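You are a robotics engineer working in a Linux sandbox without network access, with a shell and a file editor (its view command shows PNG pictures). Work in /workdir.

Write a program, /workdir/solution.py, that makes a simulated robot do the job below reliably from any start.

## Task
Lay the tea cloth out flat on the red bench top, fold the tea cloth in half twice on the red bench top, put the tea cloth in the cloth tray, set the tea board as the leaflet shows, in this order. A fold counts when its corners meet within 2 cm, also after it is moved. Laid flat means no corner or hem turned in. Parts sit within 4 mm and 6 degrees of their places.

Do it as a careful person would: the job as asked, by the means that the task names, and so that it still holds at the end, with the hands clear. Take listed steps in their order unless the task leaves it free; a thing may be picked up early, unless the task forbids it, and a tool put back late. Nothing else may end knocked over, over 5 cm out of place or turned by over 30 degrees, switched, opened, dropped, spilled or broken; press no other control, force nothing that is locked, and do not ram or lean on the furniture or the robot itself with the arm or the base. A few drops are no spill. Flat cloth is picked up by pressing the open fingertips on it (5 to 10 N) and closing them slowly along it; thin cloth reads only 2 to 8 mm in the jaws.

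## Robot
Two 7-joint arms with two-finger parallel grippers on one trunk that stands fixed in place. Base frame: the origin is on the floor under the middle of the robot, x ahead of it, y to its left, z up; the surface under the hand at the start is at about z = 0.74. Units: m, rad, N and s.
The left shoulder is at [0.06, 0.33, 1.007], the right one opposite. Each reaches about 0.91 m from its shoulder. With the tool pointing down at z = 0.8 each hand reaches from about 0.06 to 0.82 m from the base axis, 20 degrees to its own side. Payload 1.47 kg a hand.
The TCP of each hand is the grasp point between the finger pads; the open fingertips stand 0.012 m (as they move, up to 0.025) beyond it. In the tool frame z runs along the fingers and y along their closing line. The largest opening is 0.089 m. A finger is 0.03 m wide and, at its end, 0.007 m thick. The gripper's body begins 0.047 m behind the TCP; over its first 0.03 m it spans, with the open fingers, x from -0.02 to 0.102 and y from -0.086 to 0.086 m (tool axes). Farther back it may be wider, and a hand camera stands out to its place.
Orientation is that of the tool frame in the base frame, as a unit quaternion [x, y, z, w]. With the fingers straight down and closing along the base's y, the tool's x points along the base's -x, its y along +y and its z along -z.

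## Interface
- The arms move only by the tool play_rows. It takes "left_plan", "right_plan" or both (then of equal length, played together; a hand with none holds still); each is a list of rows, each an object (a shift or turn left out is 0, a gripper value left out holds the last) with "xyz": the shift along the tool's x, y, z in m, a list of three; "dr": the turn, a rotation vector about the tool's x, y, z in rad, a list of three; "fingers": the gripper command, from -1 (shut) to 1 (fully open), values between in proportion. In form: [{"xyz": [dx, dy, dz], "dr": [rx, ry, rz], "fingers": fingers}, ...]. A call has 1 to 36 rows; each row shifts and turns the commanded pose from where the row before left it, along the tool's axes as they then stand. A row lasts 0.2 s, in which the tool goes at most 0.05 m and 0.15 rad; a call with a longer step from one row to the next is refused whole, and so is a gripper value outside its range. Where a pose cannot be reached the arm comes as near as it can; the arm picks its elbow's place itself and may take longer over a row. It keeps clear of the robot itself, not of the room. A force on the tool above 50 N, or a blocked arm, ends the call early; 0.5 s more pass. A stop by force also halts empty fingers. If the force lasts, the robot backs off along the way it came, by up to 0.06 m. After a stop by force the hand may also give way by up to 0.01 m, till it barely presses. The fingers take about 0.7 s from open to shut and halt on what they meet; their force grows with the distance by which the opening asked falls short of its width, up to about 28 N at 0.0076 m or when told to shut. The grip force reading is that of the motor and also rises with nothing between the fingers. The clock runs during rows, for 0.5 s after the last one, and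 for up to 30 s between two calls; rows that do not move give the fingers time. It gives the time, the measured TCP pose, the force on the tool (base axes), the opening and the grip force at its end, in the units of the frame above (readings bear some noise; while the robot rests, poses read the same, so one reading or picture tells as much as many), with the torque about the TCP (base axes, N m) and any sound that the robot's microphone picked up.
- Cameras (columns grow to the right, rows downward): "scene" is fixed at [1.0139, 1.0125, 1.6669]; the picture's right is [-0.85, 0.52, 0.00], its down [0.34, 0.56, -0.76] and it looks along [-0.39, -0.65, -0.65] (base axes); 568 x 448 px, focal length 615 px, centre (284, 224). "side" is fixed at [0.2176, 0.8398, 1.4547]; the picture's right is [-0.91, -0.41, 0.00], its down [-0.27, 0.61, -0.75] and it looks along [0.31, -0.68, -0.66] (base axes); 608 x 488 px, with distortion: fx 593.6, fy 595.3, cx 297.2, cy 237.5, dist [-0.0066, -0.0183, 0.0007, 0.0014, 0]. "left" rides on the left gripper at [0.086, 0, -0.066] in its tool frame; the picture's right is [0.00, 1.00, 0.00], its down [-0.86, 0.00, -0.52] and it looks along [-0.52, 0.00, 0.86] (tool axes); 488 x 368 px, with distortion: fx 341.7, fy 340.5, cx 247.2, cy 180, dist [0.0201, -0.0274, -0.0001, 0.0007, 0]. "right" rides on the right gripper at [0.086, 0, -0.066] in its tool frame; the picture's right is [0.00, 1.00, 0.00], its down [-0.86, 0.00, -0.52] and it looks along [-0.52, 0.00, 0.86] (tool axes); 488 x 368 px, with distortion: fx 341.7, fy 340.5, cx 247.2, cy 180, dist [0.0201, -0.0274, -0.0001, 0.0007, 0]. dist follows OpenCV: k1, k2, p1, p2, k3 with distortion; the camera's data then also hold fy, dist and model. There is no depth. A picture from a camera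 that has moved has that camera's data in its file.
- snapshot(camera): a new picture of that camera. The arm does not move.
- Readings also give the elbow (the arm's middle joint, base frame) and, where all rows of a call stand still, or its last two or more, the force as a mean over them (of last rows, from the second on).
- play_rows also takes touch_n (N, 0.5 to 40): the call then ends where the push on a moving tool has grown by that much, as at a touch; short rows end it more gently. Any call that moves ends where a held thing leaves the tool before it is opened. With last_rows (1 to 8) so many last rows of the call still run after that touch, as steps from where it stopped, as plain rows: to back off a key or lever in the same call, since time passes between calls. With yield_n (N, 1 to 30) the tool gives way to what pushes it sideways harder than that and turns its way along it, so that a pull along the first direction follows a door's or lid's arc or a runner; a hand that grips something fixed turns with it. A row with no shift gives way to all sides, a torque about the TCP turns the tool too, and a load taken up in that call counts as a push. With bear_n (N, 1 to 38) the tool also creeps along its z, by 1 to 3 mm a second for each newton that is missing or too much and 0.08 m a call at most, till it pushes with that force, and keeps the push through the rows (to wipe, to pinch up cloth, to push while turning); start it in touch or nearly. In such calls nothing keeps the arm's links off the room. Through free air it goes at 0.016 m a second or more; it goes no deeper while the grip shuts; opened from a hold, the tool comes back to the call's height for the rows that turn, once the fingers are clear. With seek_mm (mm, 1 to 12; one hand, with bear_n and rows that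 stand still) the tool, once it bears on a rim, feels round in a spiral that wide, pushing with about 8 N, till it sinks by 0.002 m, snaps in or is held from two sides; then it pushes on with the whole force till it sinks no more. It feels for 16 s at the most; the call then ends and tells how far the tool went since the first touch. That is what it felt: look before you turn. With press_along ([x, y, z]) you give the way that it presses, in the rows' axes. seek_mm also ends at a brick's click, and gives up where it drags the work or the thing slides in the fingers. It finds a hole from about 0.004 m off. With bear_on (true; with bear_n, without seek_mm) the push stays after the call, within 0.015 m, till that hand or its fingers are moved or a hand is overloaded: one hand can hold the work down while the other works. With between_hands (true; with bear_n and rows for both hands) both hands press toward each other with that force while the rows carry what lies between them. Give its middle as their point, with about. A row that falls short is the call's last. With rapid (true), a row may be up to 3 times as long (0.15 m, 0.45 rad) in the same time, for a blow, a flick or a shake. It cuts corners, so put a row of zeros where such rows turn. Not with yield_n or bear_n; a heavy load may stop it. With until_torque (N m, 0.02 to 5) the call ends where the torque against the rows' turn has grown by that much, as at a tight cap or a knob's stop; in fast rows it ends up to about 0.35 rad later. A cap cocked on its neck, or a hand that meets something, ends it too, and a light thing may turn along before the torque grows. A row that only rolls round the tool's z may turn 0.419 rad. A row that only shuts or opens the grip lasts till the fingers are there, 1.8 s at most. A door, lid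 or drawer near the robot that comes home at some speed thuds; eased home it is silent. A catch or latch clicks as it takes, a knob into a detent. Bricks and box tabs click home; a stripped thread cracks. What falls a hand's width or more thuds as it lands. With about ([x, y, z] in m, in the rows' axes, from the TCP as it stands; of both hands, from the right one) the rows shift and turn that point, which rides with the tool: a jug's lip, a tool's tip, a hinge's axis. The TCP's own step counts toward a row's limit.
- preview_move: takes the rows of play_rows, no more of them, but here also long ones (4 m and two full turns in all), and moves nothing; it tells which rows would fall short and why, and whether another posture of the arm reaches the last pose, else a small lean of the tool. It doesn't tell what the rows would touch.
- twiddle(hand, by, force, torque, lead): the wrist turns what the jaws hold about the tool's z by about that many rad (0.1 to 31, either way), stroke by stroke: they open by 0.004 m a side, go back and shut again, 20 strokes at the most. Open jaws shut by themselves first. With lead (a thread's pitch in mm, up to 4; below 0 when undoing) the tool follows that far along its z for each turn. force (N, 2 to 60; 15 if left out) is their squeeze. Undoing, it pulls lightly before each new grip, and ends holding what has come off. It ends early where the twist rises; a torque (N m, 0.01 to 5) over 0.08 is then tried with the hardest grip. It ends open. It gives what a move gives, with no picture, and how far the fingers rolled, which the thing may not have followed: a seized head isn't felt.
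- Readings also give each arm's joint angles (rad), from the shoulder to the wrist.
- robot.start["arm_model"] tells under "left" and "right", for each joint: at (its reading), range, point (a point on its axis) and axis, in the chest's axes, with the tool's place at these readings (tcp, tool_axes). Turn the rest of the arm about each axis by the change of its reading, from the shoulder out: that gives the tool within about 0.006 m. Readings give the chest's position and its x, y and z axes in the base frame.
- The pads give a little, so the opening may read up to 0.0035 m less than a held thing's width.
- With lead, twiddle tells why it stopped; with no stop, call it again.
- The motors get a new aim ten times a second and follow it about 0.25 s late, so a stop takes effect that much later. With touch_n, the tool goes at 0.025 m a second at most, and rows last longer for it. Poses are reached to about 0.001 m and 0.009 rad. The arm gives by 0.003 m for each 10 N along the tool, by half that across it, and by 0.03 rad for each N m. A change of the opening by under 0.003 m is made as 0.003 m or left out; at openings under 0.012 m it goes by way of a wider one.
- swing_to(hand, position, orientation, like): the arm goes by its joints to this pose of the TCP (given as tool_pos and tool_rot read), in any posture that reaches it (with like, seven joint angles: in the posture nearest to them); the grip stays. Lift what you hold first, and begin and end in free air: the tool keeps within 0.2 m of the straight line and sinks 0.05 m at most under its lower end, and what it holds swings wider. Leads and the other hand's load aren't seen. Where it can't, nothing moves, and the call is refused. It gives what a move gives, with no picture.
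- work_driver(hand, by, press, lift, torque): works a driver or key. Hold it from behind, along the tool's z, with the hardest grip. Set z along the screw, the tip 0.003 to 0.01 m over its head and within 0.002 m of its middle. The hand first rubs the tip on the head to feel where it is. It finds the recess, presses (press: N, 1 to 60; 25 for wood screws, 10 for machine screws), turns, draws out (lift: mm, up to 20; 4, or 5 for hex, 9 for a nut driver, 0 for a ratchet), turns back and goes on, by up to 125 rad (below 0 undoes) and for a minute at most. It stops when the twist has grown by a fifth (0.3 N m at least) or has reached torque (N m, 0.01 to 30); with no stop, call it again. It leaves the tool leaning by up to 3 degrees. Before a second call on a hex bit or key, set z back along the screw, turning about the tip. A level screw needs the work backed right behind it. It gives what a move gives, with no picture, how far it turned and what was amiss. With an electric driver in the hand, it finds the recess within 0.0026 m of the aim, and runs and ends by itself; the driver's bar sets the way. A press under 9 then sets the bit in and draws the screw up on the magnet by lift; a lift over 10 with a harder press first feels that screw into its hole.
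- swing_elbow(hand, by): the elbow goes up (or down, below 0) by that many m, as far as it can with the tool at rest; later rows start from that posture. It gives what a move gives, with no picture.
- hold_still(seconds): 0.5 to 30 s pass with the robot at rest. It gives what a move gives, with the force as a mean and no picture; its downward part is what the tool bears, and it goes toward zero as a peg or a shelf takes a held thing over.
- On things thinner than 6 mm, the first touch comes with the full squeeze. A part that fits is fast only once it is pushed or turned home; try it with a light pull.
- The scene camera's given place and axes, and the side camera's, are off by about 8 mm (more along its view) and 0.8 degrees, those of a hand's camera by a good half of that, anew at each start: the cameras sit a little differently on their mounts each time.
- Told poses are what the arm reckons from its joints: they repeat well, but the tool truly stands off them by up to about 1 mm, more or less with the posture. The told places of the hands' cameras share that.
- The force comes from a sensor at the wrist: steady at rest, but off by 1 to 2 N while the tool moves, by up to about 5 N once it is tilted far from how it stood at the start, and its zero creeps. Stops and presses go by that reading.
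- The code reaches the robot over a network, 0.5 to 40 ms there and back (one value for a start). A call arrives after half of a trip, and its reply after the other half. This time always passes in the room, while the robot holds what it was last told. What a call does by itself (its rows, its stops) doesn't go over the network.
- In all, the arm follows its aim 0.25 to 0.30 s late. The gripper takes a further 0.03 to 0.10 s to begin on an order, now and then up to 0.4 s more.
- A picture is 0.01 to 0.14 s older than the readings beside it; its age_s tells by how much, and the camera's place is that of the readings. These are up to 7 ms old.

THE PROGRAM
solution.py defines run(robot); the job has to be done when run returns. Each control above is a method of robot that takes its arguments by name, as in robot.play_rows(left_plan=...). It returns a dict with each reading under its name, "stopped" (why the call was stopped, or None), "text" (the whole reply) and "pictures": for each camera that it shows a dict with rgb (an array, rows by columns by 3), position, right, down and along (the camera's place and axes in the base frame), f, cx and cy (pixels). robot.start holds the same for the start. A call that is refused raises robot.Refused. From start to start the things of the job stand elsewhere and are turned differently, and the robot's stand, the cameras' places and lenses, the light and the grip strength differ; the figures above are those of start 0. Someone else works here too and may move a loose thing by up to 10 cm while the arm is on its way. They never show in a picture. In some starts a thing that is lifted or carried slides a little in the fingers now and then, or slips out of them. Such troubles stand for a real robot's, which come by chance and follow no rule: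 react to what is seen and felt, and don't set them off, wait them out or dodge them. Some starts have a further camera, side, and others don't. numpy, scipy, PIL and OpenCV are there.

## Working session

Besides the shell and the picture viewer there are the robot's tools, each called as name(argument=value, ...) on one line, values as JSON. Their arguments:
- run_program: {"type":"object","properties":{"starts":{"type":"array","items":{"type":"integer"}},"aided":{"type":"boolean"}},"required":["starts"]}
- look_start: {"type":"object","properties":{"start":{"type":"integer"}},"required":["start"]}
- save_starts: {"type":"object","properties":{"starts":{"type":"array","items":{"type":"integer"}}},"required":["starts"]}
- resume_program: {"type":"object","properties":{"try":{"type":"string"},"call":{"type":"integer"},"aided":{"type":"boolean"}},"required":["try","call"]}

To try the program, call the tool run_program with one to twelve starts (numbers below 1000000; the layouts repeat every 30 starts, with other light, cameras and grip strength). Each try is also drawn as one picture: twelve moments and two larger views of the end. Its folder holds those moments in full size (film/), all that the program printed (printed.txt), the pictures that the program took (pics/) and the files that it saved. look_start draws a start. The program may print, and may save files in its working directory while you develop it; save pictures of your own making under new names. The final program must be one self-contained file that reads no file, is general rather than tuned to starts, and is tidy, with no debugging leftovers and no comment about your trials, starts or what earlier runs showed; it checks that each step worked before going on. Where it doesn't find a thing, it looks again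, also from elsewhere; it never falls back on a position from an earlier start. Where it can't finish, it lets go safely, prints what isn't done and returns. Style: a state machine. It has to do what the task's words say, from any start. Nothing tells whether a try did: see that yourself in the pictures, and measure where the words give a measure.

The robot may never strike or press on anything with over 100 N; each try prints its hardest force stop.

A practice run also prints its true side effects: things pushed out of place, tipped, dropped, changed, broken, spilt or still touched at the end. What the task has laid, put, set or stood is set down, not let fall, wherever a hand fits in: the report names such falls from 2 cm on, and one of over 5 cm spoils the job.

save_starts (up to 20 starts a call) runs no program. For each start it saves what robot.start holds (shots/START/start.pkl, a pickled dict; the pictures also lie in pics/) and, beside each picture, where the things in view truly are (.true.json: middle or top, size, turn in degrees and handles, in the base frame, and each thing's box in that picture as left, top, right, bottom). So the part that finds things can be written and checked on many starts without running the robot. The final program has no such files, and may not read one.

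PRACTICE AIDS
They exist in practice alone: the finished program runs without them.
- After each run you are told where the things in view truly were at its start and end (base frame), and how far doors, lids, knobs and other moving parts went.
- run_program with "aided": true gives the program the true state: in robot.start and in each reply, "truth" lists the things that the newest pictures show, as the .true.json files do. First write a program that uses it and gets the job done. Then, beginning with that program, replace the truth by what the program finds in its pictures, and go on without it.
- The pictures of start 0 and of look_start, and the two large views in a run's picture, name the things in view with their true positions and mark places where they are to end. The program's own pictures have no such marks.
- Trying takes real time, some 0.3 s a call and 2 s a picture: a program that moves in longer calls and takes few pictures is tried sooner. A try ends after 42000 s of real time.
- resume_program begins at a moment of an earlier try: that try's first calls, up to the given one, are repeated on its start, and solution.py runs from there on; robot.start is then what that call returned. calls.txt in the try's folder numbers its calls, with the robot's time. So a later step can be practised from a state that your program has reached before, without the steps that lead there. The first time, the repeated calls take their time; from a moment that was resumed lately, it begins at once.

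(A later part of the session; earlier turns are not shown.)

View /workdir/view/a.png

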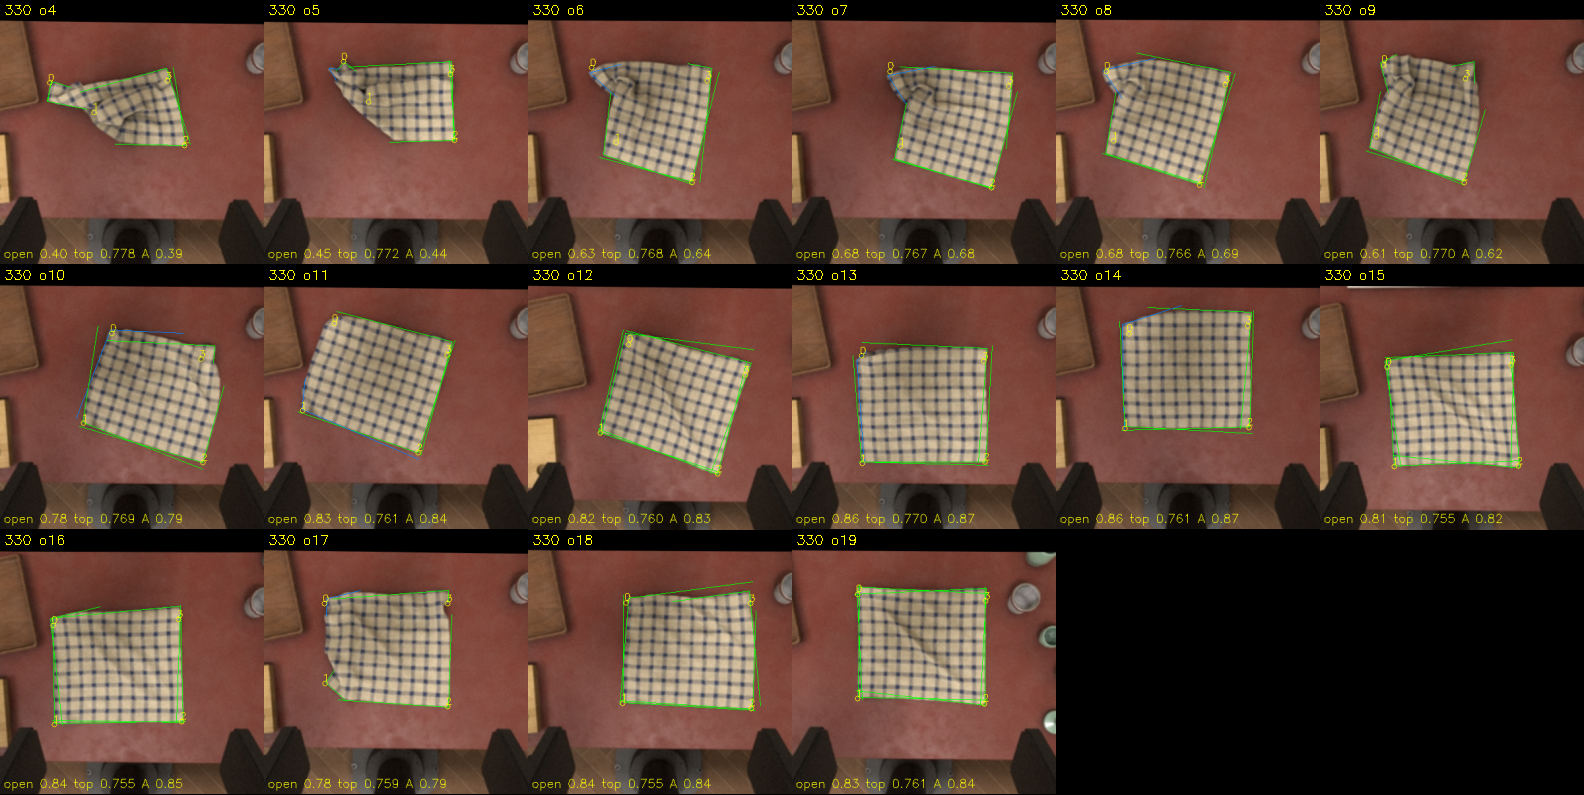

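```bash
cd /workdir; ls; ls dev; wc -l dev/m_*.py dev/x_dbg.py dev/top.py; cat dev/mk.sh; cat dev/e42.py; cat dev/e30.py; cat dev/e43.py
```

```text
dev
dev_075
dev_086
dev_087
dev_094
dev_099
dev_100
dev_106
pics
runs
shots
solution.py
start0
view
base0.py
chk1.py
chk2.py
chk3.py
cols.sh
cshots.py
cz.py
e1.py
e10.py
e11.py
e12.py
e13.py
e14.py
e15.py
e16.py
e17.py
e18.py
e19.py
e2.py
e20.py
e21.py
e22.py
e23.py
e24.py
e25.py
e26.py
e26_good.py
e27.py
e28.py
e29.py
e3.py
e30.py
e31.py
e32.py
e33.py
e34.py
e4.py
e40.py
e41.py
e42.py
e43.py
e5.py
e6.py
e7.py
e8.py
e9.py
ed.py
edge.py
final.py
fl.sh
flat.py
gab.py
gab2.py
head.py
held.py
hems.py
hemveto.py
kite.py
last.sh
lay.py
layers.py
ld.py
lib.py
m_arm.py
m_bench.py
m_cloth.py
m_geo.py
m_job.py
m_parts.py
m_view.py
mk.sh
mock.py
mock2.py
mock3.py
mont.py
mounts071.pkl
names.py
old_cloth.py
osh.sh
pairfit.py
pairfit2.py
pairfit3.py
pairs.py
pics.sh
plan_tow.py
policy.py
rows.sh
seq.sh
show.sh
sl.sh
spine.py
stows.py
stretch.py
t1.py
t2.py
tipshow.py
top.py
tuck.py
variant.txt
virt.py
vis0.py
x_cloth.py
x_dbg.py
x_truth.py
zoom.py
   136 dev/m_arm.py
   355 dev/m_bench.py
   868 dev/m_cloth.py
   153 dev/m_geo.py
   238 dev/m_job.py
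   271 dev/m_parts.py
   101 dev/m_view.py
   143 dev/x_dbg.py
    14 dev/top.py
  2279 total
#!/bin/bash
cd /workdir/dev; cat head.py m_geo.py m_arm.py m_view.py m_bench.py m_parts.py m_cloth.py m_job.py x_dbg.py "$@" > ../solution.py; python3 -m py_compile ../solution.py && rm -rf ../__pycache__
python3 /workdir/dev/names.py
STOP_AT, RESUME, CAP, CORNER_SHOTS, RESUMED_STOP, STOP_DONE = (), {'fold': 'judge'}, 1000, False, ('take_up',), 3
STOP_AT, RESUME, CAP, CORNER_SHOTS, RESUMED_STOP = (), {'fold': 'judge'}, 1700, False, ('survey', 'take_up')
STOP_AT, RESUME, CAP, CORNER_SHOTS, RESUMED_STOP, STOP_DONE = (), {}, 300, False, ('take_up', 'survey'), 3
AIR = ((.2, .16), (.185, .135), (.15, .13), (.1, .11), (.06, .075), (.03, .042), (0, .016))
LEAN = ((.016, -.1), (.06, .6), (.13, 1.1))
VARIANTS = [dict(stops=(), lean=LEAN)]
def rel(a, tag, yaw):
    a.shot = a.robot.snapshot(camera='scene'); t = truth(a.shot, 'tea cloth')
    if not t: return log(tag, 'not seen')
    C = np.array(t[0]['own_corners']); rel.order = rel.__dict__.get('order', np.argsort(C[:, 2])); C = C[rel.order]
    L = np.c_[turned(C[:, :2] - C[:, :2].mean(0), -yaw), C[:, 2] - .74]
    log(tag, 'max %.0f' % (1000 * norm(C[:, None] - C[None]).max()), np.round(1000 * L).astype(int).tolist(), 'from tip', np.round(1000 * turned(C[:, :2].mean(0) - a.tip('left')[:2], -yaw)).astype(int))
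    p = a.shot['pictures']['scene']; v = View(p, 0); c = v.project(above(C[:, :2].mean(0) + turned([.075, -.075], yaw), .02)).astype(int)
    c = c.clip([70, 56], [498, 392]); save_o(cv2.resize(p['rgb'][c[1] - 56:c[1] + 56, c[0] - 70:c[0] + 70, ::-1], (400, 320), interpolation=cv2.INTER_CUBIC))
def stow(self, edge, places, yaws):
    V = dict(off=0.0, high=0.06, stops=(0.3, 0.24, 0.18, 0.12, 0.06)); V.update(VARIANTS[variant() % len(VARIANTS)]); log(V)
    arms = self.arms
    ways = np.c_[np.cos(yaws), np.sin(yaws)]
    edge = edge + V['off'] * across(ways[0])
    arms.move({"left": tips_at("left", edge, 0.14, yaws[0] + PI / 2)})
    rel(arms, 'before', yaws[0])
    depth = self.squeeze_edge(edge, -ways[0], yaws[0] + PI / 2)
    rel(arms, 'held', yaws[0])
    spots = places + ((arms.tip("left")[:2] - places[0]) @ ways[0]) * ways + V['off'] * ways[:, ::-1] * [-1, 1]
    to_go = np.r_[np.cumsum(norm(np.diff(spots, axis=0))[::-1])[::-1], 0]
    heights = np.interp(to_go, [0, 0.03, 0.08, 0.2, 0.28], [0.016, 0.04, V['high'], V['high'], 0.02])
    L = lambda h: np.interp(h, *np.array(V.get('lean', [(0, -.1)])).T)
    poses = [tips_at("left", spot, height, yaw + PI / 2, L(height) * way) for spot, height, yaw, way in zip(spots, heights, yaws, ways)]
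    if V.get('air'):
        yaw = self.bench.tray.yaw + PI / 2 * np.round((yaws[-1] - self.bench.tray.yaw) / (PI / 2)); way = heading(yaw)
        to_go, heights = np.array(V['air']).T; end = spots[-1]
        poses = [tips_at("left", end - far * way, h, yaw + PI / 2, L(h) * way) for far, h in V['air']]
        lift = [tips_at("left", spots[0] - back * ways[0], h, yaws[0] + PI / 2, L(h) * ways[0]) for back, h in ((0.005, 0.05), (0.03, 0.1), (0.06, 0.16))]
        arms.move({"left": lift}, step=0.02); rel(arms, 'togo lifted', yaws[0])
        arms.move({"left": poses[0]}, step=0.02); yaws = np.full(len(poses), yaw); rel(arms, 'togo start', yaw)
    k = 1
    for s in V['stops'] + (0,):
        j = int(np.argmin(abs(to_go - s)))
        if j >= k: arms.move({"left": poses[k:j + 1]}, step=0.02); rel(arms, 'togo %.2f yaw %.2f' % (to_go[j], yaws[j]), yaws[j]); k = j + 1
    self.unpinch(["left"], depth + 0.004, 1, 0.009)
    rel(arms, 'free', yaws[-1])
Folder.stow = stow
```

```bash
cd /workdir; sed -n 1,420p dev/m_cloth.py
```

```text
CLOTH_SIDE = 0.295
CHECK = 0.0297
SHUT_TIP = tip_length(0.003)
PLEAT = 0.055
HEM_INSET = 0.014
BLUNT = 0.0105
TOW_RANGE = 0.085
SIDE_OPENING = 0.06
FLAP_TRACK = (  # in the second fold: how far the hand still has to go, its shift to the first fold, its height and its lean
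    (0.18, 0, 0.05, 0.4), (0.13, 0, 0.05, 0.2), (0.06, 0, 0.042, 0.1), (0.015, 0.002, 0.028, -0.1), (0, 0.003, 0.018, -0.45))


def tips_at(hand, xy, height, yaw, lean=(0, 0)):
    """The pose with the shut fingertips at a height over a place of the bench."""
    return pose_at(hand, above(xy, height), yaw, lean, beyond=SHUT_TIP)


def outline_of(mask, grid):
    """The edge of a region, anticlockwise, as points 2 mm apart."""
    found = cv2.findContours(mask.astype(np.uint8), cv2.RETR_EXTERNAL, cv2.CHAIN_APPROX_NONE)[0]
    edge = max(found, key=len)[:, 0, ::-1].astype(float)
    edge = grid.low + grid.cell * ndimage.gaussian_filter1d(edge, 1.5, axis=0, mode="wrap")
    edge = np.vstack([edge, edge[:1]])
    run = np.r_[0, np.cumsum(norm(np.diff(edge, axis=0)))]
    even = np.arange(0, run[-1], 0.002)
    edge = np.c_[np.interp(even, run, edge[:, 0]), np.interp(even, run, edge[:, 1])]
    return edge if cv2.contourArea(edge.astype(np.float32), True) > 0 else edge[::-1]


def fit_line(points):
    way = np.linalg.svd(points - points.mean(0), full_matrices=False)[2][0]
    return points.mean(0), way * np.sign(way @ (points[-1] - points[0]) + 1e-12)


def crossing(first, second):
    (p, e), (q, f) = first, second
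    return p + e * np.linalg.solve(np.c_[e, -f], q - p)[0]


Hem = namedtuple("Hem", "way length")
Corner = namedtuple("Corner", "at hems skew index")


def corners_of(edge):
    """The corners of an outline, with the straight edges that leave them."""
    ahead, behind = np.roll(edge, -9, 0) - edge, np.roll(edge, 9, 0) - edge
    bend = np.arctan2(ahead[:, 0] * behind[:, 1] - ahead[:, 1] * behind[:, 0], (ahead * behind).sum(1)) % (2 * PI)
    corners = []
    for i in np.flatnonzero((bend == ndimage.minimum_filter1d(bend, 15, mode="wrap")) & (bend < 2.3)):
        lines, hems = [], []
        for way in (1, -1):
            points = edge[(i + way * np.arange(160)) % len(edge)]
            count = 10
            while count < 159:
                sag = (points[3:count + 1] - points[3]) @ across(unit(points[count + 1] - points[3]))
                if abs(sag).max() > 0.003 + 0.00005 * count:
                    break
                count += 1
            lines.append(fit_line(points[3:min(count, 36)]))
            hems.append(Hem(lines[-1][1], count * 0.002))
        angle = np.arccos(np.clip(hems[0].way @ hems[1].way, -1, 1))
        if 0.5 < angle < 2.3:
            tip = crossing(*lines)
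            corners.append(Corner(tip if norm(tip - edge[i]) < 0.008 else edge[i], hems, abs(angle - PI / 2), i))
    return corners


def quad_of(edge):
    """The four corners that the straight sides of a roughly rectangular outline make."""
    box = cv2.boxPoints(cv2.minAreaRect((edge * 1000).astype(np.float32))) / 1000
    lines = []
    for p, q in zip(box, np.roll(box, -1, 0)):
        along, off = (edge - p) @ unit(q - p) / norm(q - p), abs((edge - p) @ across(unit(q - p)))
        points = edge[(along > 0.1) & (along < 0.9) & (off < 0.03)]
        lines.append(fit_line(points if len(points) >= 10 else np.array([p, q])))
    return np.array([crossing(lines[i - 1], lines[i]) for i in range(4)])


def cloth_cells(view, grid, level):
    image, shown = view.plan(grid, BENCH_Z + level, view.tints())
    mask = shown & (image[..., 0] > 0.3) & (image[..., 1] > -0.17) & (image[..., 2] > -0.9)
    return ndimage.binary_opening(ndimage.binary_closing(mask, iterations=2))


def inward_of(edge, span):
    """The way into a region at each point of its outline."""
    ways = np.roll(edge, -span, 0) - np.roll(edge, span, 0)
    return ways[:, ::-1] * [-1, 1] / norm(ways)[:, None]


def beat_along(edge, light, grid):
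    """For each point of an outline, how well the check repeats along it: well at a hem, badly at a fold on the bias."""
    rows = grid.sample(light, edge[:, None] + np.arange(0.004, 0.021, 0.004)[:, None] * inward_of(edge, 5)[:, None])
    rows -= ndimage.gaussian_filter1d(rows, 7, axis=0, mode="wrap")
    wave = rows.mean(1) * np.exp(2j * PI * 0.002 * np.arange(len(edge)) / CHECK)
    real, imaginary, power = ndimage.gaussian_filter1d([wave.real, wave.imag, (rows ** 2).mean(1)], 10, mode="wrap")
    return 2 * (real ** 2 + imaginary ** 2) / (power + 1e-9)


class Sight:
    """The cloth as it lies in a picture."""

    def __init__(self, view, grid, allowed, level):
        image, shown = view.plan(grid, BENCH_Z + level)
        mask = largest(ndimage.binary_fill_holes(cloth_cells(view, grid, level) & allowed))
        self.area = mask.sum() * grid.cell ** 2
        if self.area < 0.004:
            raise Trouble("the cloth is not in view")
        self.edge = outline_of(mask, grid)
        self.beat = beat_along(self.edge, np.log(image[..., 0] + np.float32(10)), grid)
        self.centre = grid.points()[mask].mean(0)
        depth = ndimage.distance_transform_edt(mask)
        self.core = grid.points()[depth > 0.8 * depth.max()]
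        self.inner = grid.points()[depth > min(0.028 / grid.cell, 0.8 * depth.max())]
        room = ndimage.distance_transform_edt(shown & allowed) * grid.cell
        self.corners = [c for c in corners_of(self.edge) if grid.sample(room, c.at) > 0.004]
        self.quad = quad_of(self.edge)
        self.sides = norm(self.quad - np.roll(self.quad, 1, 0))
        self.middles = (self.quad + np.roll(self.quad, 1, 0)) / 2
        self.tips, self.cuts = map(np.array, zip(*[self.corner_near(i) for i in range(4)]))

    def corner_near(self, i):
        """Where the hems at a corner of the quad meet, and how far short of that the cloth ends."""
        corner = self.quad[i]
        out = unit(unit(corner - self.quad[i - 1]) + unit(corner - self.quad[i - 3]))
        at = np.argmax(self.edge @ out)
        lines = [fit_line(self.edge[(at + way * np.arange(14, 34)) % len(self.edge)]) for way in (1, -1)]
        if abs(lines[0][1] @ lines[1][1]) > 0.6:
            return corner, max((corner - self.edge[at]) @ out, 0.02)
        tip = crossing(*lines)
        return tip, max((tip - self.edge[at]) @ out, (corner - self.edge[at]) @ out - 0.003)

    def dent(self):
        """How far the outline falls back from the quad, away from its corners."""
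        inward = np.array([(self.edge - p) @ across(unit(q - p)) for p, q in zip(self.quad, np.roll(self.quad, -1, 0))])
        return abs(inward).min(0)[norm(self.edge[:, None] - self.quad).min(1) > 0.02].max()

    def open_share(self):
        return self.area / CLOTH_SIDE ** 2

    def fault_towards(self, way):
        """How much cloth is missing on the side that a way points to, and not on the side opposite."""
        ahead = (self.quad - self.centre) @ way > 0
        missing = np.clip(self.cuts - 0.007, 0, 0.03)
        return missing[ahead].sum() - missing[~ahead].sum() + np.clip(CLOTH_SIDE - 0.012 - np.ptp(self.edge @ way), 0, 0.03)

    def is_flat(self):
        return self.open_share() > 0.97 and self.sides.min() > 0.285 and self.cuts.max() < BLUNT and self.dent() < 0.008

    def is_stack(self):
        return 0.12 < self.sides.min() and self.sides.max() < 0.175 and self.dent() < 0.02

    def stretches(self):
        """Stretches of the outline that may be hems, as their likelihood and indices, the likeliest first."""
        edge, count = self.edge, len(self.edge)
        ahead, behind = (np.roll(edge, -12, 0) - edge) @ [1, 1j], (edge - np.roll(edge, 12, 0)) @ [1, 1j]
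        bend = np.angle(ahead / behind).clip(0, 1.5)
        total = np.r_[0, np.cumsum(np.tile(self.beat - 0.22, 3))] * 0.002
        first, steps = np.mgrid[:count, 60:152]
        last = (first + steps) % count
        scores = total[first + steps] - total[first] + norm(edge[last] - edge[first]) - 0.002 * steps + 0.02 * (bend[first] + bend[last])
        while scores.max() > 0.06:
            best = np.unravel_index(scores.argmax(), scores.shape)
            yield scores[best], (first[best] + np.arange(steps[best] + 1)) % count
            scores[abs((first + steps / 2 - first[best] - steps[best] / 2 + count / 2) % count - count / 2) < 70] = 0

    def span_and_sag(self, path):
        """How far apart the ends of a stretch are, and how far its points lie inward of the line between them."""
        points = self.edge[path] - self.edge[path[0]]
        return norm(points[-1]), points @ across(unit(points[-1]))

    def whole_hems(self):
        """The hems that lie nearly straight, anticlockwise: each end's place and the way along the hem from there."""
        hems = []
        for score, path in self.stretches():
            span, sag = self.span_and_sag(path)
            if score > 0.085 and span > 0.235 and abs(sag).max() < 0.033:
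                lines = [(self.edge[own[0]], *fit_line(self.edge[own[5:38]])) for own in (path, path[::-1])]
                hems.append([(middle + way * (way @ (end - middle)), way) for end, middle, way in lines])
        return hems

    def straight_sides(self):
        """The same for the sides of the quad, as far as the outline keeps to them."""
        hems = []
        for start, end in zip(self.quad, np.roll(self.quad, -1, 0)):
            way = unit(end - start) * np.sign(across(end - start) @ (self.centre - start))
            runs = (self.edge[abs((self.edge - start) @ across(way)) < 0.009] - start) @ way
            if len(runs) and np.ptp(runs) > 0.21:
                ends = [self.edge[np.argmin(norm(self.edge - start - run * way))] for run in (runs.min() + 0.02, runs.max() - 0.02)]
                hems.append([(ends[0] - 0.02 * way, way), (ends[1] + 0.02 * way, -way)])
        return hems

    def slack_hems(self):
        """Pairs of spots on the cloth that a slack hem may join, the likelier ones first."""
        paths = [(1 + score, path) for score, path in self.stretches() if self.span_and_sag(path)[0] > 0.18]
        for p, q in permutations(self.corners, 2):
            path = (p.index + np.arange((q.index - p.index) % len(self.edge) + 1)) % len(self.edge)
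            span, sag = self.span_and_sag(path)
            if len(path) < 165 and 0.11 < span < 0.25:
                straight = sum(min(hem.length, 0.1) for hem in p.hems + q.hems)
                paths.append((straight + 0.3 * self.beat[path].mean() - 0.2 * (p.skew + q.skew) - 3 * sag.max(), path))
        spots = self.edge + 0.018 * inward_of(self.edge, 9)
        return [spots[path[[0, -1]]] for _, path in sorted(paths, key=lambda option: -option[0])]


def side_bearing(hand):
    """The way in which a hand faces the cloth that hangs from the other."""
    return -SIDE[hand] * (PI / 2 - 0.2)


def hanging_mask(view):
    """The cloth that hangs into a picture taken from the side."""
    image = view.tints()
    mask = (image[..., 0] > 0.25) & (image[..., 1] > -0.15) & (view.clear > 0)
    return ndimage.binary_opening(ndimage.binary_closing(mask, iterations=2))


def hung_at(pose, offsets):
    """Where points of a hanging cloth are, given from the fingertips and turning with the hand."""
    return pose[:3] + SHUT_TIP * rotation(pose)[:, 2] + offsets @ Rot.from_euler("z", pose[3]).as_matrix().T


def tip_from_views(views, clear):
    """The low point of a hanging cloth at which most pictures show a tip before the clear bench."""
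    cells = np.mgrid[-0.14:0.14:0.004, -0.14:0.14:0.004, 0.012:0.13:0.004].reshape(3, -1).T
    offsets = cells - [0, 0, hung_at(views[-1][1], np.zeros(3))[2] - BENCH_Z]
    votes = np.zeros(len(cells))
    for view, pose in views:
        mask = hanging_mask(view)
        under = cv2.dilate(np.roll(mask, 1, 0).astype(np.uint8), np.ones((10, 21), np.uint8), anchor=(10, 9))
        tips = np.argwhere(mask & (under == 0))[:, ::-1]
        tips = tips[clear(view.ground(tips, BENCH_Z))] if len(tips) else tips
        pixels = view.project(hung_at(pose, offsets))
        if len(tips):
            votes += np.exp(-spatial.KDTree(tips).query(pixels, distance_upper_bound=30)[0] ** 2 / 200)
        votes -= np.minimum(lookup(ndimage.distance_transform_edt(~mask & (view.clear > 0)), pixels) / 20, 1) ** 2
    best = np.argmax(np.where(votes > 1.3, votes - 20 * cells[:, 2], -np.inf))
    dbg(log, "votes", votes[best], cells[best])
    return offsets[best] if votes[best] > 1.3 else None


def lay_track(length, drag):
    """How far a hand still has to go, and its height, as it lays down what hangs from it."""
    arc = [(1.0, 1.0, 1.0), (0.66, 0.79, 0.5), (0.24, 0.39, 0.3), (0.06, 0.16, 0.2)]
    return ([(length + drag + 0.025, length + 0.025)]
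            + [(length * far + drag * share, length * high) for far, high, share in arc] + [(0, 0.01)])


def scrape_track(far):
    """The same for a cloth whose end is let down over an edge so far away, and then drawn back across it."""
    return [(far - run, high) for run, high in ((-0.025, 0.31), (-0.025, 0.235), (0.07, 0.185), (0.17, 0.09), (0.215, 0.04), (far - 0.01, 0.03), (far, 0.01))]


class Cloth:
    """Looks at the cloth, pinches it and lets it go."""

    def __init__(self, arms, bench):
        self.arms, self.bench = arms, bench
        self.inward = {}

    def look(self, hand, at, distance=0.5, level=0.002, within=None):
        grid = Grid(at - 0.3, at + 0.3, 0.0015)
        self.arms.move({hand: view_pose(above(at - [0.06 * distance, 0], 0), distance, PI, hand=hand)}, width=OPEN)
        view = self.arms.view(hand)
        sight = Sight(view, grid, within.distance(grid.points()) < 0.04 if within else self.bench.open_cells(grid), level)
        dbg(show_sight, self, view, sight, grid)
        return sight

    def retire(self, hands):
        self.arms.shift(hands, [0, 0, 0.1])
        self.arms.park(hands)

    def holds(self, hand):
        return 0.0006 < self.arms.width(hand) < 0.012

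    def let_go(self):
        """Lays down whatever hangs from the hands, and takes them away."""
        arms, zone = self.arms, self.bench.zone
        holders = [hand for hand in HANDS if self.holds(hand) and arms.tip(hand)[2] > BENCH_Z + 0.04]
        away = [hand for hand in HANDS if hand not in holders and norm(arms.pose(hand)[:3] - arms.rest[hand][:3]) > 0.03]
        for hand in away:
            arms.grip([hand], np.clip(arms.width(hand) + 0.02, 0.05, OPEN))
        for hand in sorted(away, key=lambda hand: -arms.pose(hand)[0]):
            arms.shift([hand], [0, 0, max(BENCH_Z + 0.16 - arms.pose(hand)[2], 0)], step=0.02, rapid=False)
            arms.park([hand])
        if holders:
            arms.move({hand: [tips_at(hand, zone + [far, SIDE[hand] * 0.1], high, arms.pose(hand)[3])
                              for far, high in ((0.05, 0.3), (0.02, 0.15), (-0.1, 0.03))] for hand in holders}, step=0.03, rapid=False)
            arms.grip(holders, 0.05)
            arms.shift(holders, [0, 0, 0.05], step=0.02, rapid=False)
            self.retire(holders)

    def grip_yaw(self, hand, place, way, turn=None):
        """The yaw for jaws that close along a way; with a turn, they are to lay out the cloth afterwards."""
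        ends = [] if turn is None else [self.bench.zone + [x, SIDE[hand] * 0.15] for x in (-0.15, 0.15)]
        changes = np.array([0] + [turn + easy_yaw(hand, place) - easy_yaw(hand, end) for end in ends])

        def cost(yaw):
            strain = abs(twist(hand, place, yaw) + changes).max()
            facing = heading(yaw + (turn or 0))
            distances, heights = self.bench.surroundings(place - 0.09 * heading(yaw))
            return (max(strain, 2.2) + 10 * max(strain - 2.8, 0) + max(facing[1] * SIDE[hand], 0) + 0.05 * facing[0]
                    + 100 * max(0.045 - distances[heights > 0.07].min(), 0))
        return min((angle_of(way) + PI / 2, angle_of(way) - PI / 2), key=cost)

    def strain(self, places, yaws):
        """How hard it is for both hands to work at these places at once."""
        gap = min(arm_gap({hand: tips_at(hand, places[hand], z, yaws[hand]) for hand in HANDS}) for z in (0, 0.12))
        return 10 * sum(max(reach(hand, places[hand]) - 0.66, 0) for hand in HANDS) + 100 * max(-0.003 - gap, 0)

    def pinch(self, grips, width, lead=1.0, lift=0.025):
        """Gathers a pleat. Each hand's grip is the place of its outer finger, the way to its inner
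        finger and its yaw; with a lead of 1 the inner finger stays put, with 0 both move alike."""
        arms = self.arms
        ways = {}
        for hand, (place, inward, yaw) in grips.items():
            middle = place + inward * (width / 2 + 0.0035)
            ways[hand] = [pose_at(hand, above(middle, z), yaw, beyond=tip_length(width)) for z in (0.12, 0.035)]
        arms.move(ways, width=width)
        for hand in grips:
            arms.shift([hand], [0, 0, BENCH_Z - 0.008 - arms.tip(hand)[2]], step=0.005, touch_n=3)
        self.inward.update({hand: rotation(arms.pose(hand)).T @ np.r_[grips[hand][1], 0] for hand in grips})
        self.slide_jaws(grips, np.r_[np.arange(width, 0.0125, -0.006), 0], lead, 9)
        arms.shift(grips, [0, 0, lift], step=0.0125)
        dbg(st, arms, "held", grips)
        if not all(self.holds(hand) for hand in grips):
            raise Trouble("the pinch holds no cloth")

    def slide_jaws(self, hands, widths, lead, force):
        plans = {hand: [{}, {}] + [{"fingers": finger_command(new), "xyz": (self.inward[hand] * lead * (old - new) / 2).tolist()}
                                   for old, new in zip(widths, widths[1:])] + [{}] for hand in hands}
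        self.arms.play(plans, bear_n=force)

    def unpinch(self, hands, width=PLEAT, lead=1.0, floor=0.002):
        """Presses the pleats down and draws them out again."""
        arms = self.arms
        arms.move({hand: arms.pose(hand) + [0, 0, BENCH_Z + floor - arms.tip(hand)[2], 0, 0, 0] for hand in hands}, step=0.01)
        self.slide_jaws(hands, np.r_[0.003, np.arange(0.012, width + 0.008, 0.006)], lead, 6)
        arms.shift(hands, [0, 0, 0.04], step=0.02, rapid=False)

    def slip_off(self, hand, width, *then):
        """Opens a hand a little and draws it back along its fingers."""
        arms = self.arms
        arms.grip([hand], width)
        pose = arms.pose(hand)
        arms.move({hand: [pose - np.r_[0.033 * rotation(pose)[:, 2], 0, 0, 0], *then]}, step=0.02)


class Spreader(Cloth):
    """Gets the cloth to lie flat."""

    def take_up(self, sight, turn):
        """Takes the cloth by the top of a heap, or else by a pleat, and lifts it. Returns the hand."""
        arms = self.arms
        place = sight.core[np.argmax(sight.core @ heading(turn))]
        hand = "left" if reach("left", place) < max(reach("right", place), 0.62) else "right"
        arms.move({OTHER[hand]: arms.rest[OTHER[hand]]})
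        if sight.open_share() < 0.6 and sight.dent() > 0.02:
            arms.move({hand: [tips_at(hand, place, z, PI) for z in (0.13, 0.075)]}, width=0.04)
            arms.move({hand: tips_at(hand, place, 0.02, PI)}, step=0.005, touch_n=2)
            arms.grip([hand], 0)
            dbg(st, arms, "ridge", [hand])
        if not self.holds(hand):
            self.pinch({hand: (place - [0, 0.025], heading(PI / 2), PI)}, 0.043, 0)
        arms.move({hand: [tips_at(hand, place, 0.42, PI), self.hang(hand, 0.42)]}, step=0.03)
        return hand

    def hang(self, holder, height, turn=0.0):
        """The pose in which a hand lets the cloth hang over the work place."""
        return tips_at(holder, self.bench.zone, height, easy_yaw(holder, self.bench.zone) + SIDE[holder] * turn)

    def hanging_tip(self, holder, height):
        """Turns the hanging cloth before the other hand's camera. Returns its lowest tip."""
        arms, viewer, zone = self.arms, OTHER[holder], self.bench.zone
        post = view_pose(above(zone, 0.1), 0.36, side_bearing(viewer), -0.55)
        plane = np.mgrid[-0.12:0.12:0.004, 0.004:0.1:0.004]
        plane = above(zone, 0) + plane[0, ..., None] * np.r_[across(heading(post[3])), 0] + plane[1, ..., None] * [0, 0, 1]
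        for _ in range(5):
            arms.move({holder: self.hang(holder, height, 2.0), viewer: post})
            view = arms.view(viewer, 0.8)
            cloth = lookup(hanging_mask(view), view.project(plane))
            lowest = plane[cloth][:, 2].min() - BENCH_Z if cloth.sum() > 20 else 0.145
            height = float(np.clip(height + 0.055 - lowest, 0.16, 0.47))
            if 0.006 < lowest < 0.1:
                break
        views = []
        for turn in np.linspace(2.0, -1.0, 6):
            arms.move({holder: self.hang(holder, height, turn)})
            views.append((arms.view(viewer, 0.6), arms.pose(holder)))
        tip = tip_from_views(views, lambda points: abs(points[:, :2] - zone).max(1) < 0.22)
        dbg(check_tip, self, views, tip)
        if tip is None:
            raise Trouble("no tip of the hanging cloth shows")
        return tip

    def take_tip(self, holder, tip):
        """The free hand takes a hanging tip from the side, and the holder lets go. Returns who holds."""
        arms, taker = self.arms, OTHER[holder]
        length = -tip[2]
        way = heading(side_bearing(taker))
        ahead = np.r_[way, 0]
        pose = min((self.hang(holder, length + 0.13, turn) for turn in np.linspace(-1.0, 2.2, 17)),
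                   key=lambda pose: hung_at(pose, tip) @ ahead + 0.005 * heading(pose[3])[1] * SIDE[holder])
        aim = hung_at(pose, tip) + [0, 0, 0.012]

        def sideways(point):
            return pose_at(taker, point, angle_of(way), way * (PI / 2 - 0.3), beyond=0.008)

        arms.move({holder: pose, taker: sideways(aim - 0.15 * ahead + [0, 0, 0.04])})
        arms.move({taker: sideways(aim - 0.06 * ahead)}, width=0.075)
        arms.move({taker: sideways(aim)}, step=0.02)
        arms.grip([taker], 0)
        dbg(st, arms, "air")
        if not self.holds(taker):
            arms.shift([taker], -0.15 * ahead + [0, 0, 0.04], width=OPEN)
            return holder
        span = max(0.75 * length, 0.1)
        arms.move({hand: tips_at(hand, self.bench.zone + [0, SIDE[hand] * span / 2], 0.4, -SIDE[hand] * PI / 2, [0, -SIDE[hand] * 0.45])
                   for hand in HANDS}, step=0.03)
        arms.grip([holder], OPEN)
```

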